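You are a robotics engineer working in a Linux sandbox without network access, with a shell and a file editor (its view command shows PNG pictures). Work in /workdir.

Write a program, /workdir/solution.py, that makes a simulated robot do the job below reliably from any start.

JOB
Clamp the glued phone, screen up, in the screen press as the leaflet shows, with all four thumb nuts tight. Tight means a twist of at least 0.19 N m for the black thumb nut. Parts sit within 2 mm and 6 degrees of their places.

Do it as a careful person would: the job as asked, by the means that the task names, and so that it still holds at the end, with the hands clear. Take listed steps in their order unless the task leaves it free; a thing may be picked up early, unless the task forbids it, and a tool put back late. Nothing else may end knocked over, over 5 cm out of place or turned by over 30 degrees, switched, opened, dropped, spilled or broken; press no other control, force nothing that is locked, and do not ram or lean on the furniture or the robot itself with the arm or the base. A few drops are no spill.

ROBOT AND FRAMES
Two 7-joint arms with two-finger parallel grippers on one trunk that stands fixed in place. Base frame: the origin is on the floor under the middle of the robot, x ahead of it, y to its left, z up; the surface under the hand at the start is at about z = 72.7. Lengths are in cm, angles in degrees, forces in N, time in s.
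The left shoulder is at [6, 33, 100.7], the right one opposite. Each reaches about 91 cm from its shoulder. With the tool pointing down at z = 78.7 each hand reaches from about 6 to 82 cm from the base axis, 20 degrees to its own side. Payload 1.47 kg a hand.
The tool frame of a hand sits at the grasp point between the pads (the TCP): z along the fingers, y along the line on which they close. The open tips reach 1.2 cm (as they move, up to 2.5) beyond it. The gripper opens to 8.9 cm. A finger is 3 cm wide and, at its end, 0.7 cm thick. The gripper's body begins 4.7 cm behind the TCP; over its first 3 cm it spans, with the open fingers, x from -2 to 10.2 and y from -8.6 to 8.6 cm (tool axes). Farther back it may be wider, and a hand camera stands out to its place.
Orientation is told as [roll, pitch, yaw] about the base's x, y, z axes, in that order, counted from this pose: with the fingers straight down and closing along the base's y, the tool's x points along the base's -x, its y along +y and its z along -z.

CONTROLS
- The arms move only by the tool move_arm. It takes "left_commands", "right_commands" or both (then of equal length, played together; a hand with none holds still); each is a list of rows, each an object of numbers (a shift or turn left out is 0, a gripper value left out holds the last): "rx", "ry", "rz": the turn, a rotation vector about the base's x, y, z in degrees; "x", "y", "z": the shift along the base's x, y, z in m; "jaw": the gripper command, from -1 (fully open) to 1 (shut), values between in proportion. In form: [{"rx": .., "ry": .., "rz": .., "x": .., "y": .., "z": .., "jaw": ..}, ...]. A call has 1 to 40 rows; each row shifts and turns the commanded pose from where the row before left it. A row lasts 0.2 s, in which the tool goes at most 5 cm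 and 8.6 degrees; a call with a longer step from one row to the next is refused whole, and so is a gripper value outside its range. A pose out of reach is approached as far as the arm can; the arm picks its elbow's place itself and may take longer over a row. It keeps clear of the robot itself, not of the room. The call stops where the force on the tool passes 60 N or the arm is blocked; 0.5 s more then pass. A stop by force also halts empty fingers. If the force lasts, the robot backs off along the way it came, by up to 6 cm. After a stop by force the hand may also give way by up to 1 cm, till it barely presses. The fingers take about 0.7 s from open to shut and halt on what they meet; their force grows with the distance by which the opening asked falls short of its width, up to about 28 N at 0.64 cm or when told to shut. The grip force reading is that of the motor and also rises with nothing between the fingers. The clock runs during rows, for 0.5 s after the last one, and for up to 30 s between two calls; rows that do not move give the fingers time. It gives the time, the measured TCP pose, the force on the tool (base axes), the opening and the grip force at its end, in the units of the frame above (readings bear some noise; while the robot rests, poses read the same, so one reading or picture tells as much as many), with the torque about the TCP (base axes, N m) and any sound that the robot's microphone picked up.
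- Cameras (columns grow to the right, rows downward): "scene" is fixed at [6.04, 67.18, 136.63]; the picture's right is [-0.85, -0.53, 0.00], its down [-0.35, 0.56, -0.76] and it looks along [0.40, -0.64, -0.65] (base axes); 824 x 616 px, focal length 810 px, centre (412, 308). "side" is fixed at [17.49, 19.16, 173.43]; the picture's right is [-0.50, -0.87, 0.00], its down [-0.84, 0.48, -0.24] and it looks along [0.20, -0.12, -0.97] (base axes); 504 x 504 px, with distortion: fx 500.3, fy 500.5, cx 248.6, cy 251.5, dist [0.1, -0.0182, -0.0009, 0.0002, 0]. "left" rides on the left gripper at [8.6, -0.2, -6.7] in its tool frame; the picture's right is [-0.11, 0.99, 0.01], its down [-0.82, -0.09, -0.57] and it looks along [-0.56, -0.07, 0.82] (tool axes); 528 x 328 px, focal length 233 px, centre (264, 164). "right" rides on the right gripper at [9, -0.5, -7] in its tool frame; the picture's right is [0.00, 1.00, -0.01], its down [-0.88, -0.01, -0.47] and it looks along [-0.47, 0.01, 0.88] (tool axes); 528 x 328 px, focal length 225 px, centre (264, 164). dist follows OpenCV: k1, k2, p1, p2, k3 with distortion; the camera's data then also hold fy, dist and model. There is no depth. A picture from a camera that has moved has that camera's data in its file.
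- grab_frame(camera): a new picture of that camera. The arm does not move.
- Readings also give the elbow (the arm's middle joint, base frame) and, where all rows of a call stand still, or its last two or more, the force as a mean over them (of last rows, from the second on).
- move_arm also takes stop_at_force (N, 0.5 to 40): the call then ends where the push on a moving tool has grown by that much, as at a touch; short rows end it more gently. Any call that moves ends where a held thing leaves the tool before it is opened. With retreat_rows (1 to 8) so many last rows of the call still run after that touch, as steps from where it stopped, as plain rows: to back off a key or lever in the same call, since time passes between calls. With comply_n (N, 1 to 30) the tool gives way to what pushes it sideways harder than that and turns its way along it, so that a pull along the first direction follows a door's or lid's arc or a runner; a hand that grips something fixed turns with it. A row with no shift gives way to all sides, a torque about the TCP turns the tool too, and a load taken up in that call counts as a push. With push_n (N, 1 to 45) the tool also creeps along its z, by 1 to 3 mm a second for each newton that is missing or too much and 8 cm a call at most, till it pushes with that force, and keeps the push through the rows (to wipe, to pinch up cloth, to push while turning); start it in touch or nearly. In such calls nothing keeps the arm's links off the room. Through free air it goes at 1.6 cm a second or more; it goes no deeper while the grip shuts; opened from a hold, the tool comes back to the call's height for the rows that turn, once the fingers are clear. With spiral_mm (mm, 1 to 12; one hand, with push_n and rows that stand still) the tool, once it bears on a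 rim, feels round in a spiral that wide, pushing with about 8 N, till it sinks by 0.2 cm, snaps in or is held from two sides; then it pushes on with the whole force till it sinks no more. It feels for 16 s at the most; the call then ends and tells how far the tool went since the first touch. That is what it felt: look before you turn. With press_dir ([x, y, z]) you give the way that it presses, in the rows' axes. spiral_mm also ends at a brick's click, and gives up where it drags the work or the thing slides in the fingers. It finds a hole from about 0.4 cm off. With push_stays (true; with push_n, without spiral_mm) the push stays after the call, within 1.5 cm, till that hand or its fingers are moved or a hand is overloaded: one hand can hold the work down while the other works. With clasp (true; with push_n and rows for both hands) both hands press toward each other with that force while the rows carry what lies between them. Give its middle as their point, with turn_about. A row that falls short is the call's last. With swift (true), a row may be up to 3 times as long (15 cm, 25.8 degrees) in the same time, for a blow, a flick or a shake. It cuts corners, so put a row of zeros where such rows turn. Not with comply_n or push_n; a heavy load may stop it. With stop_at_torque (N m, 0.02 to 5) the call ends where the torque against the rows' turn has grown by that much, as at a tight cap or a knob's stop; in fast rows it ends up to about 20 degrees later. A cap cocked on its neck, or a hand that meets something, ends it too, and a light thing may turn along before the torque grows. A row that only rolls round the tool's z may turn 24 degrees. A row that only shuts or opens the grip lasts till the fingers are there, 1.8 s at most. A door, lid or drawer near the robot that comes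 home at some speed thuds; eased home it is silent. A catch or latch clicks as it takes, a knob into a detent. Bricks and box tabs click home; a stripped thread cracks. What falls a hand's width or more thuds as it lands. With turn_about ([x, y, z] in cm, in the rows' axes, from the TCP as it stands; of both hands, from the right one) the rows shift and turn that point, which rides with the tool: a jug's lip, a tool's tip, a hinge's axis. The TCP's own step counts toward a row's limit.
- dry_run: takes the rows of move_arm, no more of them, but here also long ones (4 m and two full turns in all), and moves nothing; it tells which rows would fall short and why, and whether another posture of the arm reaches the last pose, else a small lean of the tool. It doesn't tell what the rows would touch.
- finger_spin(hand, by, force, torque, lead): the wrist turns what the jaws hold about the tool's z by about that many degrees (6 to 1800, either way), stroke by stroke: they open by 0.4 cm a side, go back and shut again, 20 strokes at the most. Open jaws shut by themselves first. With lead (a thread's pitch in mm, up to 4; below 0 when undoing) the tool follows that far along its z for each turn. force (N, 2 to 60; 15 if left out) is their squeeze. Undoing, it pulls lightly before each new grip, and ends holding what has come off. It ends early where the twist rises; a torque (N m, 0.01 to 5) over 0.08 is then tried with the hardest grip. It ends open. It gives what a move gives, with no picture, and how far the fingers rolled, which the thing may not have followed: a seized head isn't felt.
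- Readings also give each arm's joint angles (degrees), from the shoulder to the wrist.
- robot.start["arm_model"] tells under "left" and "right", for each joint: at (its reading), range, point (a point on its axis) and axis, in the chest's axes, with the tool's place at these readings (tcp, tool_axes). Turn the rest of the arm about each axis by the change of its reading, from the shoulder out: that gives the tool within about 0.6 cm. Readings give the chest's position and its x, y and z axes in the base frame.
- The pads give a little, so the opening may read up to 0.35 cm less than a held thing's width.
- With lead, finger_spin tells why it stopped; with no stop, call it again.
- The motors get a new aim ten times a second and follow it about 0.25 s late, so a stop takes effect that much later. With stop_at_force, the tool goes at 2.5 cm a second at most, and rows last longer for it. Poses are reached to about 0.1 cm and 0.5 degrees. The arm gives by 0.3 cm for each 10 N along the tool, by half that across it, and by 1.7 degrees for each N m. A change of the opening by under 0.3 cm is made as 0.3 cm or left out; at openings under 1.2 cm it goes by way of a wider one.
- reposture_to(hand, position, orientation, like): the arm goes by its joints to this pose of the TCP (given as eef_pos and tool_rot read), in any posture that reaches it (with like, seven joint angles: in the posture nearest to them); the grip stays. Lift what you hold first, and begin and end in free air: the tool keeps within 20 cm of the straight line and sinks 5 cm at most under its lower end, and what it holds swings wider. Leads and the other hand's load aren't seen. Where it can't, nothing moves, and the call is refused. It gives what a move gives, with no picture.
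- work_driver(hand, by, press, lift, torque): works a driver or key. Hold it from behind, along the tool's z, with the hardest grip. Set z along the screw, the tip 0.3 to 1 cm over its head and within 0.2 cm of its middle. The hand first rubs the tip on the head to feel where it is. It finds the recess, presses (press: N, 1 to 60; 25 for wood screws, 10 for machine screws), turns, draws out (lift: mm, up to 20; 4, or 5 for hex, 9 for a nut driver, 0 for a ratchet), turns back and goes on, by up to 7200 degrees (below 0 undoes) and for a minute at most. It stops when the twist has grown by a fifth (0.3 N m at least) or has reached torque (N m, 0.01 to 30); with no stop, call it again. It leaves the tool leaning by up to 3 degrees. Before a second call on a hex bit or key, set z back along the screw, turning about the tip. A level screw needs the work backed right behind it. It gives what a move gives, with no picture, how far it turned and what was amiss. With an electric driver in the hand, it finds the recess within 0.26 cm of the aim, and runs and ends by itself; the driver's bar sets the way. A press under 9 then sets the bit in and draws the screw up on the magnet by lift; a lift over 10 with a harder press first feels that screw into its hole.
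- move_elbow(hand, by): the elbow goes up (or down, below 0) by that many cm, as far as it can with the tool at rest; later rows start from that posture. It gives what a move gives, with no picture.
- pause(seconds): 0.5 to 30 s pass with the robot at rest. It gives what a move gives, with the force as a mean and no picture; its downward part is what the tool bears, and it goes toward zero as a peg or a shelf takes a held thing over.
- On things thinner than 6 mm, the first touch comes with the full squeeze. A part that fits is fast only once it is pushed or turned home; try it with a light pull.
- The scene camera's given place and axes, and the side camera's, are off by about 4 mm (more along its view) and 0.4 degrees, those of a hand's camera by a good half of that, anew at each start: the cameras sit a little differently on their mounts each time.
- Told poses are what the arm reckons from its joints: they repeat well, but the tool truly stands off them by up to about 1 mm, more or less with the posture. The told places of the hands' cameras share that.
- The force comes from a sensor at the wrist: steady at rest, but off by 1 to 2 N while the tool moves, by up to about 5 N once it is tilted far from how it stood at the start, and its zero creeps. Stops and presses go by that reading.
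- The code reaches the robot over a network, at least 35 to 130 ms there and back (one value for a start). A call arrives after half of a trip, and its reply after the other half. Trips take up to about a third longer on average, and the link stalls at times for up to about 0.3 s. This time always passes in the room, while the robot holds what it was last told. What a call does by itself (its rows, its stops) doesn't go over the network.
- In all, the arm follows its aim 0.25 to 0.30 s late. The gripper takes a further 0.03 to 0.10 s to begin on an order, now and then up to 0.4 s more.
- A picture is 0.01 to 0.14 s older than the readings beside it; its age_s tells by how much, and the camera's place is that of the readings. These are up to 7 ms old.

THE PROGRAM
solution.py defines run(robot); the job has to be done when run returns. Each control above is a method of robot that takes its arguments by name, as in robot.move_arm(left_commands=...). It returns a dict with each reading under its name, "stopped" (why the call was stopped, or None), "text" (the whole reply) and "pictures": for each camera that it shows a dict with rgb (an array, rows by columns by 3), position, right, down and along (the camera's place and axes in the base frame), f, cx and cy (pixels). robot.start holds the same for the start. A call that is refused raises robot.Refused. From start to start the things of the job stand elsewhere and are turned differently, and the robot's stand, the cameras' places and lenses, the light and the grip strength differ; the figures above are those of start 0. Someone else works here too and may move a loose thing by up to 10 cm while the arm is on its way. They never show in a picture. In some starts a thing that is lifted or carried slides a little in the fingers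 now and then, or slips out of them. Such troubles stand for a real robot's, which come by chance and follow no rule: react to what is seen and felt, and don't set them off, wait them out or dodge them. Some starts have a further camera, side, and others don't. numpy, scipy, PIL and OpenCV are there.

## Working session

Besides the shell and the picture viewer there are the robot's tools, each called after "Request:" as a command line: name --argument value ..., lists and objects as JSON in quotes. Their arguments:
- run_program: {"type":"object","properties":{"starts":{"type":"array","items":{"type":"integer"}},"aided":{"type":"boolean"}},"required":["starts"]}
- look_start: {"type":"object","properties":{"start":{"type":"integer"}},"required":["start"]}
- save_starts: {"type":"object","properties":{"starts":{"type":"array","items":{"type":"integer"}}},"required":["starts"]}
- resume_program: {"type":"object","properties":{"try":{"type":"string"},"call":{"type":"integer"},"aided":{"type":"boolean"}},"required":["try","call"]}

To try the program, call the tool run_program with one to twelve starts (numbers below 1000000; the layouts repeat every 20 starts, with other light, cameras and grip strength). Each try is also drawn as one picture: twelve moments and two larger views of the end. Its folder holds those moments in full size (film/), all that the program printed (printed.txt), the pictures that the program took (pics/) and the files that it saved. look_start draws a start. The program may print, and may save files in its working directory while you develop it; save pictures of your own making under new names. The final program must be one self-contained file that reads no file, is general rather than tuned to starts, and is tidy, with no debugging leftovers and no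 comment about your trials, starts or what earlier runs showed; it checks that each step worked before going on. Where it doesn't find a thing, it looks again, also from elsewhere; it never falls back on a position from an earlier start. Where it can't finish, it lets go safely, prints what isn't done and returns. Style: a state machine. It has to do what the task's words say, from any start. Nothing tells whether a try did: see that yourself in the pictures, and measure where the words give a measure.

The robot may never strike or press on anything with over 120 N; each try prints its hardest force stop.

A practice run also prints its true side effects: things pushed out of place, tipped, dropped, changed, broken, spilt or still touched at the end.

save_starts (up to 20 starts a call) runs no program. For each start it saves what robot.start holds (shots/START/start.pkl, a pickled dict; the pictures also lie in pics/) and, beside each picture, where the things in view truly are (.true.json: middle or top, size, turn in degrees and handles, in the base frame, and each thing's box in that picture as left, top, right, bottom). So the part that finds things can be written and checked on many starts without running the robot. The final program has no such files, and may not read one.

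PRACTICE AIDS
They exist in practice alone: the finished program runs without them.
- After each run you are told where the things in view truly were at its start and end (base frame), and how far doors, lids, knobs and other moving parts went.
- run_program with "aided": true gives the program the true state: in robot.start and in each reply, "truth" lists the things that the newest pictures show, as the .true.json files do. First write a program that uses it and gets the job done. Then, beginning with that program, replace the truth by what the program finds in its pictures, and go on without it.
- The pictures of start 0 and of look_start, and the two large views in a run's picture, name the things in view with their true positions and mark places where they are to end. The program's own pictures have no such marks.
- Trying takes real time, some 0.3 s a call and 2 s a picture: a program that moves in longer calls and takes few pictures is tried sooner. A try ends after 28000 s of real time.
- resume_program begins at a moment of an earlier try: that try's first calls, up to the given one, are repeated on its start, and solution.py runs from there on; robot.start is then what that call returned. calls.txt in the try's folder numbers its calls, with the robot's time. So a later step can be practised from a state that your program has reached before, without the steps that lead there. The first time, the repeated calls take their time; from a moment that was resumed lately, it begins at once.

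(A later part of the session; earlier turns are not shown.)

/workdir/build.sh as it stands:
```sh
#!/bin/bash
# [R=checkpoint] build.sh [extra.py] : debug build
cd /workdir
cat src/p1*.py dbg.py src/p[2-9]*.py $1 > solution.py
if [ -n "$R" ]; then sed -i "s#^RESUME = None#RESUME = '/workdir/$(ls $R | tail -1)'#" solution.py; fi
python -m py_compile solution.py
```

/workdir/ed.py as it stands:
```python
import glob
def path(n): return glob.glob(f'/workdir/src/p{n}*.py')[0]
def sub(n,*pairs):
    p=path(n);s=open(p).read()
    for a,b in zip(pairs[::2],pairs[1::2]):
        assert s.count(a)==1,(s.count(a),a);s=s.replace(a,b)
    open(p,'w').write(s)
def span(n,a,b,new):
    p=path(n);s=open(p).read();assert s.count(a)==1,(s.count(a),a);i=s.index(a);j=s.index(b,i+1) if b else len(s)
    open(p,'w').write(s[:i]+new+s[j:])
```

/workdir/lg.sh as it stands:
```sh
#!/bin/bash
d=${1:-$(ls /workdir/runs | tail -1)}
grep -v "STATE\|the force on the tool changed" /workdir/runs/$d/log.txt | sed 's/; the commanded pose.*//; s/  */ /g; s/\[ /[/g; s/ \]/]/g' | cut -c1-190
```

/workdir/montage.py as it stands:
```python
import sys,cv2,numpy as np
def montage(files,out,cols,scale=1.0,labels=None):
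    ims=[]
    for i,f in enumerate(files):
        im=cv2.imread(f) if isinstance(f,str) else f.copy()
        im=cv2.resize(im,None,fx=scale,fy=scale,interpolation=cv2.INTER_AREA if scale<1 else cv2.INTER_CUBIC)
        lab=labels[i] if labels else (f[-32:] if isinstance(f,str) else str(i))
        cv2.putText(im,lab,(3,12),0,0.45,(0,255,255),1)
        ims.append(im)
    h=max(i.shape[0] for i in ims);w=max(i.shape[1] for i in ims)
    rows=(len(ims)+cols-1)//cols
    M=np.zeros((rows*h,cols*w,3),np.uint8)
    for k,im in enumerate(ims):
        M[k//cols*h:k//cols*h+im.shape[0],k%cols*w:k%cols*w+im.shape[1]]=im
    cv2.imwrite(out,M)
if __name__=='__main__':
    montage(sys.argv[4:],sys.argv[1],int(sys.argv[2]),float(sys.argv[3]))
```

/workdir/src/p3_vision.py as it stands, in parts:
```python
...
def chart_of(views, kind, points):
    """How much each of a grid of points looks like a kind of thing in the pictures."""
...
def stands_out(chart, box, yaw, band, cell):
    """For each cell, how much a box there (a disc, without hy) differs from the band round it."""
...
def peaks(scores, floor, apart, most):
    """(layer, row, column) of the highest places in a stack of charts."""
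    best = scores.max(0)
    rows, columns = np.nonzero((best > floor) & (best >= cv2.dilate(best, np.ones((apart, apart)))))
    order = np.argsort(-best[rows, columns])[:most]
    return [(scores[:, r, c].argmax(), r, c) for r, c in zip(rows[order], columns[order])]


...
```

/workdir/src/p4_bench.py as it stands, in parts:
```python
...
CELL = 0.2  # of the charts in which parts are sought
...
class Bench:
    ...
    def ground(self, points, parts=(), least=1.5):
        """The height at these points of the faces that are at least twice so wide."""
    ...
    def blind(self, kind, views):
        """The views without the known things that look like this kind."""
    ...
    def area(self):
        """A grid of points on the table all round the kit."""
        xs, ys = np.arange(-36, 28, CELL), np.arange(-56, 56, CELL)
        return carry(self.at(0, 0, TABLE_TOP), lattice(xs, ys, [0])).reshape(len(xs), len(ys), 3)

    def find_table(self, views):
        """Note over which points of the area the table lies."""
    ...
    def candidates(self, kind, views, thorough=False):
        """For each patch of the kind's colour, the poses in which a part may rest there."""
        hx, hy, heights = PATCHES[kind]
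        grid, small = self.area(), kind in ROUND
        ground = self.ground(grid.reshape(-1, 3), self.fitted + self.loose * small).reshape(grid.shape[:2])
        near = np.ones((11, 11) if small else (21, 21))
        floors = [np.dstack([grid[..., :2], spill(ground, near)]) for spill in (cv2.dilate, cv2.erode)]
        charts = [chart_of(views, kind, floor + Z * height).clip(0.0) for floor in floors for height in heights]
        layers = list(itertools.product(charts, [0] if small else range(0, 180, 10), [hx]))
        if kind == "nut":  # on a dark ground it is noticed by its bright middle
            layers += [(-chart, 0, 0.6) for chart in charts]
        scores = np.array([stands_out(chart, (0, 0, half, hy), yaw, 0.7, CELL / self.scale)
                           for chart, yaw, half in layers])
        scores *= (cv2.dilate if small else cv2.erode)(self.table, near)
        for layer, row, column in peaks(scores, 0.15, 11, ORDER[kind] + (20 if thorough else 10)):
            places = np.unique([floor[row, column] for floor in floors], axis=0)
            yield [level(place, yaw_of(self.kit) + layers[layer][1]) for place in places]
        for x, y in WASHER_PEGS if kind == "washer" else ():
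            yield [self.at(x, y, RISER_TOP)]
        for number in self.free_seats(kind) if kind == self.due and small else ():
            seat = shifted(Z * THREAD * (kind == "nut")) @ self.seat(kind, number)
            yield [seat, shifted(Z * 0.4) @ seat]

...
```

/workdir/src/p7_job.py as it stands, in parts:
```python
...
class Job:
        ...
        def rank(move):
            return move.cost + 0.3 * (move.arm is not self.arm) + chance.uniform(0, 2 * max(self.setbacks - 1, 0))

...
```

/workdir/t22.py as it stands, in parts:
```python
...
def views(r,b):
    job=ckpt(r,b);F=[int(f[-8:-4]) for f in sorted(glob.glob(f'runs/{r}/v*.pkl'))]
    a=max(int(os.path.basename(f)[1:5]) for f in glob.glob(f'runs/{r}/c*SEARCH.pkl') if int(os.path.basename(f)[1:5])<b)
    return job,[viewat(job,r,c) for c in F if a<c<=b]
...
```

```bash
cd /workdir && cat src/p3_vision.py; cat t43.py t42.py t27.py t22.py last.py
```

```text
# ---------------------------------------------------------------- pictures

class View:
    """A picture with its camera's pose, and the things known to stand in its way."""

    def __init__(self, picture, pose=None):
        rgb = picture["rgb"]
        self.pose = camera_pose(picture) if pose is None else pose
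        self.focal = picture["f"]
        self.centre = np.array([picture["cx"], picture["cy"]]) - 0.5
        self.size = np.array(rgb.shape[1::-1])
        if "dist" in picture:
            ideal = np.diag([self.focal, self.focal, 1.0])
            ideal[:2, 2] = self.centre
            lens = ideal.copy()
            lens[1, 1] = picture["fy"]
            rgb = cv2.undistort(rgb, lens, np.array(picture["dist"], float), None, ideal)
        self.image = cv2.GaussianBlur(rgb.astype(np.float32), (0, 0), 0.6)
        steps = np.linalg.norm(np.diff(self.image[::4], axis=1), axis=2)
        self.grain = 0.7 + np.median(steps)
        self.covers = []  # (shape, pose, margin)
        self.grey = np.full(3, 140.0)  # the tray's colour in this picture
        self._features = {}

    def project(self, points):
        local = carry(inverse(self.pose), points)
        return local[:, :2] / np.maximum(local[:, 2:], 1e-3) * self.focal + self.centre

    def sees(self, points, border=3):
        pixels = self.project(points)
        seen = ((pixels > border) & (pixels < self.size - 1 - border)).all(1)
        for shape, pose, margin in self.covers:
            into = inverse(pose)
            seen[seen] = ~shape.hides(carry(into, points[seen]), (into @ self.pose)[:3, 3], margin)
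        return seen

    @cached_property
    def clear(self):
        """A picture that is 1 where nothing known stands in the way, else 0."""
        columns, rows = (np.arange(1.5, n, 4) for n in self.size)
        rays = (lattice(rows, columns)[:, ::-1] - self.centre) / self.focal
        seen = self.sees(carry(self.pose, 100 * np.c_[rays, np.ones(len(rays))]), border=2)
        return cv2.resize(seen.reshape(len(rows), -1).astype(np.float32), self.size)

    def without(self, outlines):
        """The same view, blind within the outline of each set of points."""
        view = copy.copy(self)
        view.clear = self.clear.copy()
        for points in outlines:
            ahead = points[carry(inverse(self.pose), points)[:, 2] > 2]
            if len(ahead):
                hull = cv2.convexHull(self.project(ahead).round().astype(np.int32))
                cv2.fillConvexPoly(view.clear, hull, 0)
                cv2.polylines(view.clear, [hull], True, 0, 4)
        return view

    def behind(self, covers):
        """The same view, with more things known to stand in its way."""
        view = copy.copy(self)
        view.covers = self.covers + covers
        return view

    def colours(self, points):
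        """The colours at those of the points that are in sight."""
        pixels = self.project(points[self.sees(points)]).round().astype(int)
        return self.image[pixels[:, 1], pixels[:, 0]]

    def feature(self, kind):
        if kind not in self._features:
            self._features[kind] = likeness(kind, self.image, self.grey)
        return self._features[kind]


def camera_pose(picture):
    pose = shifted(picture["position"])
    axes = np.array([picture["right"], picture["down"], picture["along"]]).T
    pose[:3, :3] = Rotation.from_matrix(axes).as_matrix()
    return pose


def sample(image, pixels):
    pixels = np.ascontiguousarray(pixels, np.float32)
    return cv2.remap(image, pixels, None, cv2.INTER_CUBIC, borderMode=cv2.BORDER_REPLICATE)


def likeness(kind, colours, grey):
    """How much colours look like a kind of thing: about 0 on the tray, 1 on the thing."""
    r, g, b = np.moveaxis(np.log((colours + 8) / (grey + 8)).astype(np.float32), -1, 0)
    if kind == "sleeve":
        return np.clip((r - g - 0.25) / 0.55, 0, 1.5)
    if kind == "dowel":
        return np.clip((np.minimum(r, g + 0.1) - b) / 0.6 - 3 * np.maximum(r - g - 0.5, 0), 0, 1.5)
    if kind == "mould":
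        return np.clip(np.minimum(b - r - 0.2, 4 * (b - g) + 0.2) / 0.6, 0, 1.5)
    if kind == "table":
        return np.clip(np.minimum(g - r, 2 * (g - b) + 0.6) / 0.25, -0.5, 2.5)
    if kind == "washer":
        return np.clip((r + np.clip(r - b, -0.1, 0.2)) / 0.35, -1.5, 3)
    return -np.maximum(np.maximum(r, g), b) / 0.8


@dataclass
class Fit:
    pose: np.ndarray
    scale: float = 1.0
    score: float = 0.0  # the share of the edges in sight that the pictures bear out
    length: float = 0.0  # of the edges in sight, in pixels


class Profiles:
    """The strength of a picture's edges across each visible edge of a posed shape."""

    def __init__(self, view, shape, pose, scale, pivot, span, kind):
        eye = (inverse(pose) @ view.pose)[:3, 3] / scale
        edges = shape.edges_from(eye, view.focal) * scale
        edges = edges[view.sees(carry(pose, edges[:, :3]))]
        self.count = len(edges)
        if not self.count:
            return
        points = carry(pose, edges[:, :3])
        pixels = view.project(points)
        along = (view.project(carry(pose, edges[:, :3] + 0.01 * edges[:, 3:])) - pixels) * 100
        self.length = np.minimum(np.linalg.norm(along, axis=1), 3.0)
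        along = unit(along)
        self.across = along[:, ::-1] * [1, -1]
        self.step = 0.25 if span < 6 else 0.5
        gap = int(1 / self.step)
        offsets = np.arange(-np.ceil(span) - 0.5, np.ceil(span) + 0.6, self.step)
        self.offsets = offsets[gap // 2:-gap // 2]
        spots = pixels[:, None] + offsets[:, None] * self.across[:, None]
        image = view.image if kind is None else 70 * view.feature(kind)
        values = np.atleast_3d(sum(sample(image, spots + k * along[:, None]) for k in (-1, 0, 1)))
        self.slope = np.linalg.norm(values[:, gap:] - values[:, :-gap], axis=2) / 3 / view.grain
        local = carry(inverse(view.pose), points)
        moves = np.c_[self.across, -(self.across * local[:, :2]).sum(1) / local[:, 2]]
        moves = moves * view.focal / local[:, 2:] @ view.pose[:3, :3].T
        self.jacobian = np.c_[moves, np.radians(np.cross(points - pivot, moves)),
                              (moves * (points - place_of(pose))).sum(1)]

    def merit(self, changes, blur):
        """How well the edges would meet after each of these changes of the pose."""
        strength = cv2.GaussianBlur(self.slope ** 2 / (self.slope ** 2 + 25), (31, 1), blur)
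        column = (self.jacobian @ changes.T - self.offsets[0]) / self.step
        column = np.clip(column.round().astype(int), 0, len(self.offsets) - 1)
        return self.length @ np.take_along_axis(strength, column, 1)

    def nearest(self, width):
        """For each sample the offset of the likeliest edge, and how distinct that is."""
        slope, rows = self.slope, np.arange(self.count)
        peaks = (slope[:, 1:-1] >= slope[:, 2:]) & (slope[:, 1:-1] >= slope[:, :-2])
        rank = peaks * slope[:, 1:-1] * np.exp(-0.5 * (self.offsets[1:-1] / width) ** 2)
        best = rank.argmax(1) + 1
        a, b, c = (slope[rows, best + k] for k in (-1, 0, 1))
        between = np.clip(0.5 * (a - c) / np.minimum(a - 2 * b + c, -1e-6), -1, 1)
        return self.offsets[best] + self.step * between, np.clip((b - 0.9) / 1.3, 0, 1)


def fit(shape, guess, views, shift, swing, kind=None, stretch=0.0, axes=np.eye(3),
        pivot=None, slack=0.25, noise=0.5):
    """Fit a shape's edges to pictures.

    shift, swing (along and about the axes) and stretch tell how far off the guess may be.
    kind names the colour that guides the first, coarse search. Each of several pictures
    may be off as a whole by slack pixels. shape may be a list, one for each picture.
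    """
    shapes = shape if isinstance(shape, list) else [shape] * len(views)
    if pivot is None:
        pivot = carry(guess, shapes[0].middle)
    basis = np.zeros((7, 7))
    basis[:3, :3], basis[3:6, 3:6], basis[6, 6] = axes * shift, axes * swing, stretch

    def posed(state):
        change = basis @ state[:7]
        return shifted(change[:3]) @ turned(change[3:6], pivot) @ guess, 1 + change[6]

    def measure(state, span, colour):
        found = [Profiles(v, s, *posed(state), pivot, span, colour) for v, s in zip(views, shapes)]
        return [(i, p) for i, p in enumerate(found) if p.count]

    state = np.zeros(7 + 2 * len(views))
    profiles = measure(state, 2, None)
    if not profiles:
        return Fit(guess)
    doubt = max(np.linalg.norm(p.jacobian @ basis, axis=1).mean() for _, p in profiles)
    trials = np.random.default_rng(0).normal(size=(700, 7))
    trials[0], breadth = 0, 1.2
    while doubt * breadth > 1.0:
        changes = trials * breadth
        profiles = measure(state, np.clip(3 * doubt * breadth, 6, 45), kind)
        merit = sum(p.merit(changes @ basis.T, 1 + 0.4 * doubt * breadth) for _, p in profiles)
        merit = merit * (1 - 0.01 * ((state[:7] + changes)[:, basis.any(0)] ** 2).sum(1))
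        state[:7] += changes[merit.argmax()]
        breadth *= 0.4
    for width, colour in ((2.0, kind), (1.5, kind), (1.2, None), (0.9, None), (0.9, None)):
        rows = []
        for i, p in measure(state, 5, colour):
            jacobian = np.zeros((p.count, len(state)))
            jacobian[:, :7] = p.jacobian @ basis
            jacobian[:, 7 + 2 * i:9 + 2 * i] = p.across * slack * (len(views) > 1)
            rows.append(np.c_[np.transpose(p.nearest(width)), p.length, jacobian])
        if not rows:
            return Fit(guess)
        rows = np.vstack(rows)
        (offset, distinct, length), jacobian = rows[:, :3].T, rows[:, 3:]
        offset = offset + jacobian[:, :7] @ state[:7]
        for tolerance in width * np.array([1.0, 0.7, 0.5, 0.4]):
            miss = offset - jacobian @ state
            weight = distinct * length / 3 / noise ** 2 / (1 + (miss / tolerance) ** 2)
            normal = jacobian.T @ (jacobian * weight[:, None]) + np.eye(len(state))
            state = np.linalg.solve(normal, jacobian.T @ (weight * offset))
    met = np.clip(1.5 - np.abs(offset - jacobian @ state), 0, 1)
    return Fit(*posed(state), (met * distinct) @ length / length.sum(), length.sum())


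def chart_of(views, kind, points):
    """How much each of a grid of points looks like a kind of thing in the pictures."""
    total, weights = np.zeros((2,) + points.shape[:2], np.float32)
    for view in views:
        pixels = view.project(points.reshape(-1, 3)).reshape(*points.shape[:2], 2).clip(-9, 9999)
        look = place_of(view.pose) - points
        weight = (sample(view.clear, pixels) > 0.9) * (look[..., 2] / (look ** 2).sum(2)) ** 3
        total += weight * sample(view.feature(kind), pixels)
        weights += weight
    return total / np.maximum(weights, 1e-20)


def stands_out(chart, box, yaw, band, cell):
    """For each cell, how much a box there (a disc, without hy) differs from the band round it."""
    mx, my, hx, hy = box
    reach = int((np.hypot(abs(mx) + hx, abs(my) + hy) + band) / cell) + 1
    rows, columns = np.mgrid[-reach:reach + 1, -reach:reach + 1] * cell
    c, s = np.cos(np.radians(yaw)), np.sin(np.radians(yaw))
    x, y = c * rows + s * columns - mx, c * columns - s * rows - my
    out = np.maximum(np.abs(x) - hx, np.abs(y) - hy) if hy else np.hypot(x, y) - hx
    inner, outer = (out < 0) & (out > -2 * band), (out > 0.3 * band) & (out < band)

    def mean(cells):
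        return cv2.filter2D(chart, -1, cells / cells.sum())

    if hy:
        return mean(inner) - mean(outer)
    sectors = [mean(outer & (x * a + y * b > 0.9 * np.hypot(x, y))) for a, b, _ in compass(8)]
    return mean(inner) - np.sort(sectors, axis=0)[5:7].mean(0)  # an edge doesn't pass for a disc


def peaks(scores, floor, apart, most):
    """(layer, row, column) of the highest places in a stack of charts."""
    best = scores.max(0)
    rows, columns = np.nonzero((best > floor) & (best >= cv2.dilate(best, np.ones((apart, apart)))))
    order = np.argsort(-best[rows, columns])[:most]
    return [(scores[:, r, c].argmax(), r, c) for r, c in zip(rows[order], columns[order])]


def overlap(views, kind, points):
    """How well the outline of these points agrees with a patch of the kind's colour."""
    common, either = 0.0, 1e-6
    for view in views:
        pixels = view.project(points)
        band = int(0.5 * view.focal / np.linalg.norm(points[0] - place_of(view.pose))) + 1
        low = np.clip(pixels.min(0) - band - 1, 0, view.size).astype(int)
        high = np.clip(pixels.max(0) + band + 2, 0, view.size).astype(int)
        if (high - low).min() < 3 or np.abs(pixels).max() > 2000:
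            continue
        hull = cv2.convexHull(((pixels - low) * 16).astype(np.int32))
        inner = cv2.fillConvexPoly(np.zeros((high - low)[::-1], np.uint8), hull, 1, shift=4)
        outer = cv2.dilate(inner, np.ones((2 * band + 1,) * 2)) - inner
        window = np.s_[low[1]:high[1], low[0]:high[0]]
        like, clear = view.feature(kind)[window], view.clear[window] > 0.9
        if (inner * clear).sum() > 10 and (outer * clear).sum() > 10:
            around = np.percentile(like[(outer > 0) & clear], 40)
            contrast = max(np.percentile(like[(inner > 0) & clear], 60) - around, 0.5)
            patch = (like > around + contrast / 2) & clear
            common += (inner * patch).sum()
            either += (inner * clear).sum() + (outer * patch).sum()
    return common / either


from t22 import *
CASES=[('041_start130',67,'nut',[61.07,-24.61,73.85]),('041_start130',67,'nut',[46.23,-42.03,73.1]),('041_start139',67,'sleeve',[53.6,19.05,73.63]),('041_start124',421,'washer',[63.5,-7.6,73.2]),('041_start138',65,'nut',[25.53,-37.64,74.66])]
ims=[];L=[]
import dev
for r,b,k,c in CASES:
    job,V=views(r,b);B=job.bench;c=np.array(c)
    B.loose=[p for p in B.loose if list(PATCHES).index(p.kind)<list(PATCHES).index(k)]
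    B.find_table(V); keep={}
    op=dev.peaks
    def pk(scores,*a): keep['s']=scores; return op(scores,*a)
    dev.peaks=pk
    list(B.candidates(k,B.blind(k,V))); dev.peaks=op
    g=B.area(); d=np.linalg.norm(g[...,:2]-c[:2],axis=2); best=keep['s'].max(0)
    P=op(keep['s'],0.05,11,400)
    rank=[i for i,(l,rr,cc) in enumerate(P) if d[rr,cc]<0.9]
    print(r,k,'score',best[d<0.7].max(),'rank',rank,'table',B.table[d<0.3].mean(),np.array([best[rr,cc] for l,rr,cc in P[:30]]))
    im=np.dstack([np.clip(best*300,0,255)]*2+[np.clip(best*300,0,255)*0+B.table*80]).astype(np.uint8).copy()
    rr,cc=np.unravel_index(d.argmin(),d.shape); cv2.circle(im,(int(cc),int(rr)),10,(0,255,255),1)
    ims.append(im[::-1,::-1].copy());L.append(r[9:]+k)
montage(ims,'tmp/m.png',2,1.0,L)
from t22 import *
import sys
CASES=eval(sys.argv[1])
ims=[];L=[]
for r,b,k,c in CASES:
    job,V=views(r,b);B=job.bench;c=np.array(c)
    W=sorted([v for v in V if (np.abs(v.project(c[None])[0]-v.centre)<v.centre).all()],key=lambda v:np.linalg.norm(place_of(v.pose)-c))
    g=Part(k,level(c-Z*HEIGHTS[k]/2*B.scale,yaw_of(B.kit)));m=B.measure(g,B.blind(k,W[:3]))
    print(r,k,len(V),len(W),[bool(v.sees(c[None])[0]) for v in W],np.array(m.detail),m.quality,B.middle(m), 'cand',min(np.linalg.norm((place_of(x[0])-c)[:2]) for x in B.candidates(k,B.blind(k,V))))
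    for v in (W+W[:1]*4)[:4]: ims.append(zoom(v,[],c,half=30 if k in ROUND else 100,k=4 if k in ROUND else 1.2));L.append(r[9:]+k)
montage(ims,'tmp/m.png',4,1.0,L)
# search regression: lowest wanted quality and best surplus quality by kind
from t22 import *
import dev,multiprocessing as mp
def one(a):
    r,b=a;job,V=views(r,b);B=job.bench;B.set_scale(B.scale);out={}
    dev.SURE=0.1
    def lg(n,kind=None,*items):
        if n=='stock':
            w=len(B.free_seats(kind));q=[float(i.split('q')[-1]) for i in items]+[0]*9;it=list(items)+['']*9
            out[kind]=(q[w-1],q[w],it[w-1],it[w]);B.loose=[p for p in B.loose if p.quality>.45]
    dev.log=lg;t=time.time();B.take_stock(V)
    return r,b,out,time.time()-t
if __name__=='__main__':
    J=[]
    for d in sorted(sum((glob.glob(f'runs/{n}_*') for n in sys.argv[1:]),[])):
        C=[int(l[1:].split(']')[0]) for l in open(d+'/log.txt') if '] again' in l];J+=[(d[5:],c) for c in sorted(set(C))[:4]]
    cv2.setNumThreads(1)
    R=mp.Pool(2).map(one,J,1)
    for k in PATCHES:
        q=np.array([o[k][:2] for _,_,o,_ in R if k in o]);print(k,len(q),'true',np.sort(q[:,0])[:6],np.median(q[:,0]),'false',np.sort(q[:,1])[-5:])
    for r,b,o,t in R:
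        for k,(a,s,i,j) in o.items():
            if a<.55 or s>.5: print(r,b,k,i,'|',j)
    print(len(R),np.mean([x[3] for x in R]))
from dev import *
def views(r,b):
    job=ckpt(r,b);F=[int(f[-8:-4]) for f in sorted(glob.glob(f'runs/{r}/v*.pkl'))]
    a=max(int(os.path.basename(f)[1:5]) for f in glob.glob(f'runs/{r}/c*SEARCH.pkl') if int(os.path.basename(f)[1:5])<b)
    return job,[viewat(job,r,c) for c in F if a<c<=b]
CASES=[('034_start1',942,'nut',[62.6,-39.55,75.28]),('034_start12',416,'sleeve',[42.58,27.18,73.62]),('034_start13',49,'washer',[40.01,-29.21,75.16]),('034_start19',236,'pad',[65.91,18.65,73.74]),('034_start9',49,'dowel',[38.48,-15.4,73.42]),('034_start4',585,'washer',[62.4,-23.6,73.85]),('034_start7',150,'plate',[45.3,-27.46,74.79]),('034_start7',131,'sleeve',[31.4,39.6,74.58])]
if __name__=='__main__':
  ims=[];L=[]
  for r,b,k,c in CASES:
    job,V=views(r,b);B=job.bench;c=np.array(c)
    W=sorted([v for v in V if (np.abs(v.project(c[None])[0]-v.centre)<v.centre).all()],key=lambda v:np.linalg.norm(place_of(v.pose)-c))
    g=Part(k,level(c-Z*HEIGHTS[k]/2*B.scale,yaw_of(B.kit)));m=B.measure(g,B.blind(k,V))
    print(r,k,len(V),len(W),[bool(v.sees(c[None])[0]) for v in W],m.detail,m.quality,B.middle(m))
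    for v in (W+W[:1]*3)[:3]: ims.append(zoom(v,[],c,half=30 if k in ROUND else 100,k=4 if k in ROUND else 1.2));L.append(r[9:]+k)
  montage(ims,'tmp/m.png',6,1.0,L)
import sys,glob,pickle,cv2
from montage import montage
d=sys.argv[1];F=sorted(glob.glob(f'runs/{d}/v*.pkl'))
if len(sys.argv)>3 or int(sys.argv[2])>0: F=[f for f in F if str(int(f[-8:-4])) in sys.argv[2:]]
else: F=F[int(sys.argv[2]):]
montage([list(pickle.load(open(f,'rb'))['pictures'].values())[0]['rgb'][...,::-1] for f in F],'tmp/m.png',2 if len(F)<5 else 3,1.4 if len(F)<3 else 1.0,[f[-8:-4] for f in F])
```

```bash
cd /workdir && python - <<'E'
from ed import *
sub(4,".clip(0.0) for floor",".clip(-0.2) for floor")
E
sed -i 's/job,V=views(r,b);B=job.bench;B.set_scale(B.scale);out={}/job,V=views(r,b);B=job.bench;B.set_scale(B.scale);B.find_table(V);out={}/' t27.py
./build.sh; (nohup python t27.py 041 > tmp/t27.txt 2>&1 &) ; ./lg.sh 041_start125 | tail -42; cat dev.py
```

```text
[67] stock sleeve [54.77 4.11 73.74] t0 q0.95 [41.33 -14.87 73.] t0 q0.93 [47.67 12.28 73.] t0 q0.89 [50.39 20.9 73.] t0 q0.85
[67] stock washer [49.31 -30.3 73.77] t0 q0.88 [50.59 -24.54 73.77] t0 q0.87 [46.58 -41.67 73.77] t0 q0.83 [47.92 -35.95 73.77] t0 q0.78
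[67] stock dowel [50.05 -7.8 74.1] t0 q0.96 [73.72 -16.83 72.45] t90 q0.68 [89.56 3.07 72.45] t90 q0.62
[70] MOVE dowel right 0.04 relays 0 [50.05 -7.8 74.1] yaw/lean [212. 0. 227. 0.] seat 1
[72] seen [-0.11 -0.06 0.] 0.0 [0.99 0.77] [0. -0. 0.] 0.982
[74] seen [-0.01 0.01 0.] 0.0 [0.99 0.77] [-0. 0.01 0.] 0.995
[76] down [-0.02 0.07 0.01] False
[77] grip -0.021 27.9 [0.3 0.1 0.3]
[80] held [0. -0.01 0.01] [0.01 -0.09 0.] 0.993 [-0.05 -0. 0.06] [-0. -0.49 0.] 1.0
[80] press [-0.04 0.02 0.] [-0.12 -0.02 0.08] 0.806 981
[83] held [0.02 -0.02 0.02] [0.03 0.02 0.] 0.887 [-0.02 -0.02 0.07] [0.03 0.47 0.01] 0.86
[83] press [0.01 -0. 0.] [-0.12 -0.03 -0.06] 0.88 762
[85] sound 0.009 [0.2 0.2 0.8]
[94] first [0.04 0. -0.08] [0.13 0.29 -0.] [-1.4 -0.5 3.] 0.867
[95] entry [0.03 0.02 -0.33] [0.28 0.15 0.] [-1.5 0.4 5.7]
[96] turn [0.03 -0. -0.45] [0.1 0.35 -14.8] [-2.7 -1.4 7.1] -15.0 6
[97] turn [0.03 -0. -0.54] [-0.04 0.45 -29.9] [-2.2 -1. 7.2] -30.0 6
[98] turn [0.03 -0.04 -0.85] [0.11 0.5 -44.8] [-2.9 -0.9 7.4] -45.0 6
[101] press [0.03 -0.05 0.] [-0.24 -0.05 0.01] 0.935 676
[105] touch right [0.04 0.06 -0.02] -160.0 0.0
[106] MOVE dowel right 24.741 relays 1 [73.72 -16.83 72.45] yaw/lean [347. -28. 167. 62.] seat None
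[109] tuck right 35 19 0.092
[110] seen [-0.23 0.15 0.] 90.0 [0.52 0.77] [-0. 0. 0.] 0.598
[112] seen [-0.05 -0.06 -0.07] 90.0 [0.59 0.78] [-0. -0.01 -0.03] 0.579
[115] down [0.07 -0.01 0.2] True
[117] grip 0.029 28.0 [1.2 -0.7 0.3]
[121] tuck right -63 -63 0.0
[122] held [0.06 0.01 0.04] [-0.03 0.05 -0.03] 0.979 [0.12 0.01 0.01] [-0.07 0.68 -0.19] 0.991
[122] press [0.01 -0.07 0.] [-0.19 -0.14 -0.24] 0.93 678
[125] held [0.06 0. 0.05] [-0.08 -0.06 -0.15] 0.912 [0.13 -0.01 0.07] [0.01 1.21 -0.07] 0.849
[125] press [0.02 -0.01 0.] [-0.27 -0.17 0.03] 0.904 1165
[127] put down [-0.05 0.04 0.15]
[130] short [42.62 -32.26 98.14] [38. -44. 106.] [2.32 22.23 5.01] [175.3 10.3 -170.7 123.9 175.2 -44.5 -167.4]
[130] SETBACK the hand fell short 
[133] short [42.05 -33.72 99.2] [38. -44. 106.] [3.17 19.4 4.49] [174.1 9.4 -172.1 121.2 175.7 -49.1 -171.]
[133] SETBACK the hand fell short 
[136] short [41.76 -34.4 99.66] [38. -44. 106.] [3.79 18.18 4.38] [173.5 9. -172.3 120. 175.4 -51.1 -172.1]
[136] SETBACK the hand fell short 
[139] short [41.19 -35.91 100.69] [38. -44. 106.] [4.19 15.09 3.58] [172.1 7.7 -173.8 117. 176. -55.7 -176.1]
[139] SETBACK the hand fell short 
[142] short [41.12 -35.93 100.84] [38. -44. 106.] [4.32 14.78 3.89] [171.9 7.6 -173.4 116.6 175.7 -56.3 -175.6]
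[142] SETBACK the hand fell short 
import glob,pickle,json,os,sys,time
exec(''.join(open(f).read() for f in sorted(glob.glob('/workdir/src/p*.py'))))
exec(open('/workdir/dbg.py').read())
from montage import montage
np.set_printoptions(precision=2,suppress=True,linewidth=200)
def overlay(view,items,size=None,pad=12,k=2):
    P=[]
    for shape,pose in items:
        e=shape.edges_from((inverse(pose)@view.pose)[:3,3],view.focal);p=carry(pose,e[:,:3]);P.append(view.project(p[view.sees(p)]))
    im=np.clip(view.image[...,::-1],0,255).astype(np.uint8);lo=np.zeros(2)
    if size and len(P[0]):
        lo=np.maximum(P[0].min(0)-pad,0).astype(int);hi=(P[0].max(0)+pad).astype(int);im=im[lo[1]:hi[1],lo[0]:hi[0]]
    if size: k=size/max(im.shape)
    im=cv2.resize(im,None,fx=k,fy=k,interpolation=cv2.INTER_CUBIC)
    for j,uv in enumerate(P):
        for q in (uv-lo+.5)*k: cv2.circle(im,(int(q[0]),int(q[1])),1 if k>3 else 0,[(0,255,255),(255,0,255),(0,255,0)][j%3],-1)
    return im
DOWN_=np.diag([-1.,1.,-1.,1.])
def toolpose(rd,h):
    p=shifted(rd[h+'_eef_pos']);p[:3,:3]=Rotation.from_euler('xyz',rd[h+'_tool_rot'],degrees=True).as_matrix();return p@DOWN_
def load(pattern):
    out=[]
    for f in sorted(glob.glob(pattern)):
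        d=pickle.load(open(f,'rb'));(h,p),=d['pictures'].items();out.append((h,p,d['last']))
    return out
def calib(D):
    M=inverse(toolpose(D[0][2],D[0][0]))@camera_pose(D[0][1])
    F=fit([finger_outline(rd[h+'_width']) for h,p,rd in D],np.eye(4),[View(p,M) for h,p,rd in D],(0.15,0.15,0.3),0.15,axes=M[:3,:3],pivot=place_of(M),slack=0.1,noise=1.0)
    return inverse(M)@inverse(F.pose)@M
def mkviews(D,E):
    V=[]
    for h,p,rd in D:
        v=View(p,camera_pose(p)@E);v.covers.append((finger_shape(rd[h+'_width']),toolpose(rd,h),0.15));V.append(v)
    return V
def survey(s):
    V=[]
    for c in 'lr':
        D=load(f'runs/006_start{s}/{c}?.pkl');V+=mkviews(D,calib(D))
    return V
NAMES={'brass dowel':'dowel','blue mould':'mould','glued phone':'phone','foam pad':'pad','clear pressure plate':'plate','red stop sleeve':'sleeve','white washer':'washer','black thumb nut':'nut'}
def truth(s):
    T={}
    for f in glob.glob(f'shots/{s}/pics/*.true.json'):
        for t in json.load(open(f))['things']:
            if t['name'] in NAMES: T[tuple(t['centre'])]=t
    return list(T.values())
def bench(s):
    V=survey(s);kit,sc=pickle.load(open(f'tmp/kit{s}.pkl','rb'))
    kit[2,3]={1:74.6,5:72.9,8:74.42,9:72.92,10:73.2,13:74.27}[s]+1.335*sc-.15
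    k=fit(tray_shape().add(press_shape()).scaled(sc),kit,V,(.2,.2,0),(0,0,.3),stretch=.01,slack=1.)
    B=Bench(k.pose,sc*k.scale)
    for v in V: B.balance(v)
    return B,V
def log(*a): print(*a)
def ckpt(run,call):
    f=[f for f in sorted(glob.glob(f'runs/{run}/c[0-9]*.pkl')) if int(os.path.basename(f)[1:5])<=call][-1]
    return unpickle(f)[0]
def viewat(job,run,call):
    (h,p,rd),=load(f'runs/{run}/v{call:04d}.pkl');a=job.arms[h=='right'];a.readings=rd;job.arm=a
    return job.bench.balance(a.view_of(p,a.pose,a.width))
def zoom(v,items,centre,half=30,k=8):
    u=np.clip(v.project(np.array([centre]))[0].round().astype(int),half,v.size-half);im=cv2.resize(v.image[u[1]-half:u[1]+half,u[0]-half:u[0]+half,::-1].astype(np.uint8),None,fx=k,fy=k,interpolation=cv2.INTER_CUBIC)
    for j,(S,P) in enumerate(items):
        e=carry(P,S.edges_from((inverse(P)@v.pose)[:3,3],v.focal)[:,:3])
        for w in (v.project(e[v.sees(e)])-u+half+.5)*k: cv2.circle(im,(int(w[0]),int(w[1])),1,[(0,255,255),(255,0,255),(0,255,0)][j%3],-1)
    return im
Arm.offset=np.zeros(3); Arm.lost=False
```

```bash
cd /workdir && ./lg.sh 041_start120 | tail -60; ls runs/041_start120 | grep -v pkl
```

```text
[405] press [0.01 -0. 0.] [-0.11 0.21 0.01] 0.946 822
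[414] stop: stopped in row 2 (right hand): the held thing left the tool
[414] entry [-0.03 0.02 2.51] [0.05 -0.09 0.] depth 1.966 [0.3 0.1 -0.1] 743.1
[416] spiral [-0.48 -0.21 -0.14] [0.04 -0.67 -0.] depth 1.966 [2. -1.9 10.7] 762.0
[420] press [0.02 0.03 0.] [-0.11 0.11 -0.01] 0.945 876
[420] check washer [-0.23 -0.17 0.] [-0.22 0.16 -0.] 0.514 766.7
[422] press [-0.02 -0.03 0.] [0. 0.13 -0.05] 0.954 815
[422] check washer [0.64 -0.04 0.] [-0.34 0.08 0.] 0.529 768.6
[424] press [0.01 0. 0.] [-0.03 0.07 -0.01] 0.901 768
[424] check washer [0.32 -0.26 0.] [0.11 -0.06 -0.] 0.63 770.3
[424] SETBACK the washer is not seen in its place 
[444] again [0.02 -0. 0.] 0.024 0.822 0
[444] stock nut [46.87 -27.44 74.09] t0 q0.96 [32.61 -35.35 73.33] t0 q0.92 [31.2 -0.91 73.33] t0 q0.80
[444] stock washer [41.91 -21.89 74.34] t0 q0.88 [41.85 -27.86 74.34] t0 q0.77
[444] stock washer [41.92 -21.88 74.52] t13 q0.95 [41.85 -27.89 74.35] t12 q0.89 [56.27 -1.11 78.36] t90 q0.88
[447] MOVE washer right 1.978 relays 0 [41.92 -21.88 74.52] yaw/lean [103. -3. 225. 10.] seat 3
[450] seen [-0.07 0.02 -0.38] 8.4 [0.87 0.55] [-0. 0.01 -0.02] 0.605
[452] seen [0.02 -0.09 0.2] 0.0 [0.91 0.47] [0. 0. 0.] 0.524
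[454] down [-0.09 0.06 0.02] False
[455] grip -0.006 28.0 [0.2 0.3 0.3]
[458] tuck right 29 11 0.057
[459] held [-0.04 -0.03 -0.03] [0.01 -0.2 -0.01] 0.912 [-0.19 -0.03 0.11] [0.05 -2.46 0.01] 0.922
[459] press [0.05 -0.25 0.] [0.08 0.22 0.2] 0.711 862
[462] held [-0.03 -0.03 -0.02] [0. -0.16 -0.01] 0.926 [-0.17 -0.03 0.11] [0.03 -2.29 -0.01] 0.941
[462] press [-0.05 0.2 0.] [-0.15 -0.23 0.03] 0.801 703
[471] entry [-0.03 0.05 1.19] [0.07 0.21 -0.] depth 1.656 [0.1 0.2 0.4] 858.8
[472] sunk [0.02 -0. -0.01] [-0.35 0.08 -0.47] depth 1.656 [-0.6 -1.1 4.4] 862.0
[476] press [0.03 -0.15 0.] [0.11 0.13 0.04] 0.668 909
[476] press [0.07 -0.16 0.] [0.07 0.21 -0.1] 0.69 909
[476] check washer [-0.11 0.09 0.] [0.06 -0.2 0.] 0.891 866.7
[477] MOVE washer right 2.62 relays 0 [41.85 -27.89 74.35] yaw/lean [101. -12. 225. 0.] seat 0
[480] seen [-0.05 0.07 -0.21] 6.996 [0.9 0.57] [0.01 -0.12 0.2] 0.654
[482] seen [0.01 -0.13 0.2] 0.0 [0.91 0.46] [-0. -0. 0.] 0.506
[484] down [0.01 0.02 -0.04] False
[485] grip -0.126 21.9 [0.2 0.3 0.3]
[488] tuck right 22 16 0.051
[489] held [-0.04 -0.01 -0.02] [-0.03 0.11 -0.] 0.945 [-0.16 -0.02 0.09] [-0.05 -0.48 0.01] 0.954
[489] press [-0.11 0.15 0.] [-0.2 0.17 -0.14] 0.902 783
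[492] held [-0.01 -0. 0.01] [-0. 0.09 -0.] 0.935 [-0.08 -0.01 0.08] [-0. -0.13 0.] 0.941
[492] press [0.03 0.05 0.] [-0.24 0.18 -0.04] 0.886 672
[499] entry [-0.02 -0.05 0.93] [0.07 0.07 -0.] depth 1.656 [0.2 0.1 0.4] 904.5
[500] sunk [0.02 0.01 0.06] [0.07 -0.07 -0.1] depth 1.656 [0. -1. 5.1] 907.5
[504] press [-0.06 -0.02 0.] [-0.21 0.13 0.08] 0.906 757
[504] check washer [-0.01 0.03 0.] [-0.27 0.28 -0.] 0.88 912.1
[504] SETBACK no washer is within reach 
[524] again [0.08 -0. 0.] 0.015 0.826 0
[524] stock nut [33.84 -11.43 74.09] t0 q1.00 [46.87 -27.46 74.09] t0 q0.95 [32.61 -35.36 73.33] t0 q0.89 [31.21 -0.92 73.33] t0 q0.80
[524] stock washer
[524] stock washer
[524] SETBACK no washer is to be seen 
[544] again [0.06 0. 0.] 0.016 0.74 0
[544] stock nut [33.8 -11.39 74.09] t0 q1.00 [46.85 -27.49 74.09] t0 q1.00
[544] stock washer
[544] stock washer
[544] SETBACK no washer is to be seen 
[564] again [0.09 -0.01 0.] -0.017 0.75 0
[564] stock nut [33.82 -11.41 74.09] t0 q1.00 [46.88 -27.51 74.09] t0 q1.00 [32.57 -35.43 73.33] t0 q0.97 [31.18 -0.92 73.33] t0 q0.93
[564] stock washer
[564] stock washer
[564] SETBACK no washer is to be seen 
calls.txt
film
film.png
log.txt
pics
printed.txt
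solution.py
```

```bash
cd /workdir && python t42.py "[('041_start120',444,'washer',[56.27,-1.11,78.36]),('041_start120',524,'washer',[56.27,-1.11,78.36]),('041_start120',544,'washer',[56.27,-1.11,78.36]),('041_start120',564,'washer',[56.27,-1.11,78.36]),('041_start138',65,'nut',[25.53,-37.64,74.66])]"; grep -h "pad end" runs/04[01]*/log.txt runs/039*/log.txt | sed 's/  */ /g' | cut -c1-80 | head -70 | paste - -
```

```text
041_start120 washer 8 4 [True, True, True, True] [0.55 0.31] 0.13405878873476507 [56.54 -1.43 78.39] cand 3.1423715226751483
041_start120 washer 8 4 [True, True, True, True] [0.54 0.3 ] 0.12378193384210925 [56.58 -1.25 78.21] cand 3.1605368774205083
041_start120 washer 8 4 [True, True, True, True] [0.57 0.37] 0.16870063217970566 [56.59 -1.55 78.75] cand 3.1605368774205083
041_start120 washer 8 4 [True, True, False, True] [0.61 0.34] 0.18436992105212127 [56.33 -1.19 78.6 ] cand 3.1605368774205083
041_start138 nut 8 4 [True, True, True, True] [0.67 0.67] 0.42562870844210937 [ 25.7  -37.8   75.08] cand 0.45821357474805274
[219] pad end [-0.07 -0.03 0.38] [-0. 12.74 -0.15] 0.95	[222] pad end [-0.08 -0.03 0.41] [ 0. 9.89 -0.03] 0.87
[343] pad end [-0.25 0.02 0.81] [-0. 11.06 -0.01] 0.857	[346] pad end [-0.4 0. 0.85] [ 0. 10.29 -0.06] 0.472
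[349] pad end [-0.27 -0.01 0.8 ] [-0. 12.11 -0.08] 0.946	[352] pad end [-0.4 -0.01 0.86] [ 0. 9.25 -0.01] 0.462
[389] pad end [-0.17 0.05 0.49] [ 0. 14.06 -0.01] 0.941	[392] pad end [-0.2 0.03 0.46] [-0. 15.57 0.08] 0.955
[221] pad end [-0.16 -0.01 0.41] [-0. 15.15 -0.12] 0.933	[224] pad end [-0.15 0.01 0.44] [ 0. 12.36 -0.01] 0.906
[283] pad end [-0.13 -0.01 0.45] [ 0. 11.38 -0.01] 0.934	[286] pad end [-0.13 -0.01 0.5 ] [ 0. 12.43 0.02] 0.971
[224] pad end [-0.22 -0.05 0.42] [ 0. 16.47 0.05] 0.942	[227] pad end [-0.12 -0.02 0.55] [ 0. 4.55 -0.02] 0.947
[270] pad end [-0.08 -0.02 0.43] [0. 9.49 0.04] 0.927	[273] pad end [-0.09 0.04 0.46] [-0. 9.93 0.03] 0.919
[224] pad end [-0.17 -0.04 0.31] [ 0. 10.68 -0.11] 0.901	[227] pad end [-0.14 -0.04 0.33] [-0. 12.72 -0.08] 0.934
[276] pad end [-0.17 0.01 0.28] [ 0. 12.95 -0.07] 0.884	[279] pad end [-0.17 -0.01 0.26] [-0. 12.9 -0.1] 0.903
[206] pad end [-0.14 -0.04 0.29] [ 0. 12. -0.26] 0.925	[209] pad end [-0.13 -0.02 0.3 ] [ 0. 11.08 -0.07] 0.957
[193] pad end [-0.23 -0.02 -0.01] [ 0. 11.64 0.14] 0.889	[196] pad end [-0.24 -0. -0.01] [ 0. 12.57 0.17] 0.801
[227] pad end [-0.55 -0.01 1.47] [ 0. -3.2 -0. ] 0.4	[230] pad end [-0.62 0.01 1.36] [-0. 5.08 0.01] 0.395
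[268] pad end [-0.23 -0.03 0.7 ] [-0. 14.42 0.09] 0.979	[271] pad end [-0.22 -0.01 0.76] [ 0. 14.66 0.12] 0.933
[224] pad end [-0.13 -0.01 0.49] [0. 8.39 0.02] 0.844	[227] pad end [-0.12 -0.02 0.53] [-0. 7.48 -0.03] 0.814
[325] pad end [-0.08 -0.02 0.52] [-0. 14.36 -0.12] 0.987	[328] pad end [-0.11 -0.03 0.5 ] [ 0. 15.28 -0.14] 0.978
[223] pad end [-0.18 0.02 0.48] [-0. 11.16 0.11] 0.858	[226] pad end [-0.18 0.05 0.5 ] [-0. 10.61 0.06] 0.882
[195] pad end [-0.05 -0.01 0.32] [0. 9.57 0.08] 0.938	[198] pad end [-0.05 -0.01 0.35] [0. 9.27 0.16] 0.89
[225] pad end [-0.27 0.04 0.4 ] [ 0. 14.58 0.04] 0.937	[228] pad end [-0.28 0. 0.37] [ 0. 14.16 0.12] 0.821
[354] pad end [-0.14 0.03 0.72] [ 0. 11.65 0.08] 0.989	[357] pad end [-0.07 0.04 0.72] [0. 9.13 0.07] 0.968
[299] pad end [-0.23 -0.04 0.31] [-0. 10.78 0.24] 0.782	[302] pad end [-0.26 0. 0.17] [ 0. 15.7 0.09] 0.856
[231] pad end [-0.06 -0.05 0.62] [ 0. 11.67 -0.01] 0.984	[234] pad end [-0.08 -0.04 0.59] [ 0. 11.9 -0.03] 0.996
[208] pad end [-0.15 -0.03 0.26] [ 0. 12.4 -0.17] 0.931	[211] pad end [-0.15 -0.03 0.3 ] [-0. 12.49 -0.15] 0.924
[233] pad end [-0.15 -0.03 0.25] [ 0. 12.03 -0.14] 1.0	[236] pad end [-0.16 -0.05 0.26] [-0. 12.15 -0.1 ] 0.979
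[241] pad end [-0.21 -0.07 0.28] [ 0. 12.25 -0.08] 0.96	[244] pad end [-0.15 -0.03 0.25] [ 0. 12.23 -0.03] 0.985
```

View /workdir/tmp/m.png

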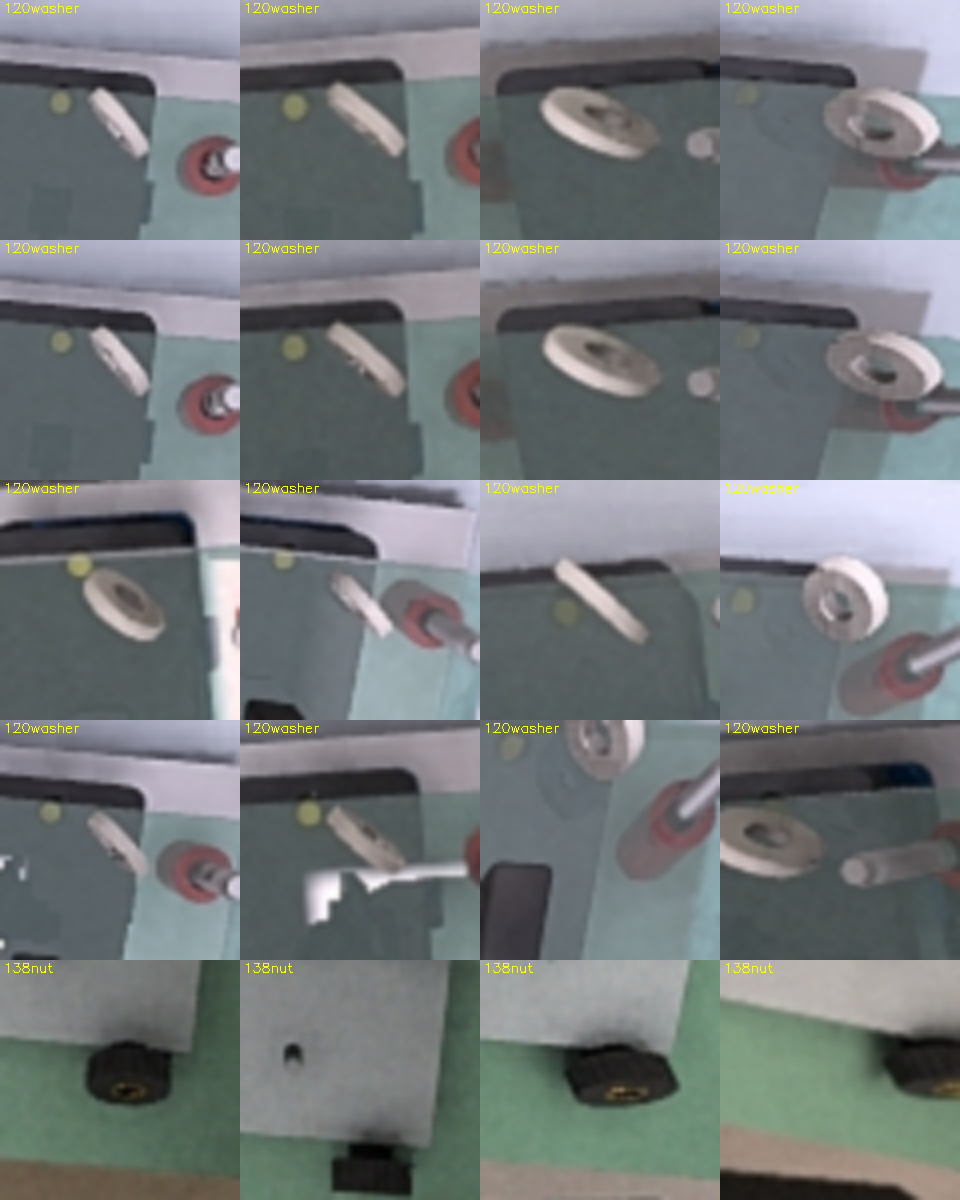

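```bash
cd /workdir && cat > t45.py <<'E'
from t22 import *
c=np.array([56.27,-1.11,78.36]);k='washer'
for b in (444,524,544,564):
    job,V=views('041_start120',b);B=job.bench;B.find_table(V)
    B.loose=[p for p in B.loose if p.kind=='nut'];W=B.blind(k,V)
    grid=B.area();ground=B.ground(grid.reshape(-1,3),B.fitted+B.loose).reshape(grid.shape[:2]);near=np.ones((11,11))
    floors=[np.dstack([grid[...,:2],s(ground,near)]) for s in (cv2.dilate,cv2.erode)]
    d=np.linalg.norm(grid[...,:2]-c[:2],axis=2);T=cv2.dilate(B.table,near)
    C={h:[chart_of(W,k,f+Z*h) for f in floors] for h in (1.0,1.8)}
    out=[]
    for clip,r,h in itertools.product((-0.2,-0.7,-2),(1.05,0.6),(1.0,1.8)):
        S=np.array([stands_out(ch.clip(clip),(0,0,r,0),0,.7,CELL/B.scale) for ch in C[h]])*T
        P=peaks(S,0.05,11,400);rank=[i for i,(l,rr,cc) in enumerate(P) if d[rr,cc]<0.9]
        out.append(f"{clip},{r},{h}:{S.max(0)[d<.7].max():.2f}#{rank[0] if rank else '-'}")
    print(b,*out)
E
python t45.py; cat tmp/t27.txt
```

```text
444 -0.2,1.05,1.0:0.11#6 -0.2,1.05,1.8:0.12#14 -0.2,0.6,1.0:0.24#2 -0.2,0.6,1.8:0.30#3 -0.7,1.05,1.0:0.28#6 -0.7,1.05,1.8:0.31#5 -0.7,0.6,1.0:0.58#0 -0.7,0.6,1.8:0.66#2 -2,1.05,1.0:0.62#0 -2,1.05,1.8:0.60#2 -2,0.6,1.0:1.17#0 -2,0.6,1.8:1.22#1
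524 -0.2,1.05,1.0:0.10#10 -0.2,1.05,1.8:0.11#14 -0.2,0.6,1.0:0.22#3 -0.2,0.6,1.8:0.29#4 -0.7,1.05,1.0:0.26#8 -0.7,1.05,1.8:0.29#4 -0.7,0.6,1.0:0.54#2 -0.7,0.6,1.8:0.63#2 -2,1.05,1.0:0.57#4 -2,1.05,1.8:0.55#3 -2,0.6,1.0:1.09#2 -2,0.6,1.8:1.17#2
544 -0.2,1.05,1.0:0.03#- -0.2,1.05,1.8:0.13#15 -0.2,0.6,1.0:0.07#36 -0.2,0.6,1.8:0.38#0 -0.7,1.05,1.0:0.18#28 -0.7,1.05,1.8:0.26#11 -0.7,0.6,1.0:0.36#20 -0.7,0.6,1.8:0.66#0 -2,1.05,1.0:0.32#34 -2,1.05,1.8:0.35#16 -2,0.6,1.0:0.74#5 -2,0.6,1.8:0.80#4
564 -0.2,1.05,1.0:0.03#- -0.2,1.05,1.8:0.04#- -0.2,0.6,1.0:0.08#20 -0.2,0.6,1.8:0.12#8 -0.7,1.05,1.0:0.14#31 -0.7,1.05,1.8:0.16#33 -0.7,0.6,1.0:0.29#15 -0.7,0.6,1.8:0.26#20 -2,1.05,1.0:0.35#16 -2,1.05,1.8:0.44#12 -2,0.6,1.0:0.70#7 -2,0.6,1.8:0.59#13
```

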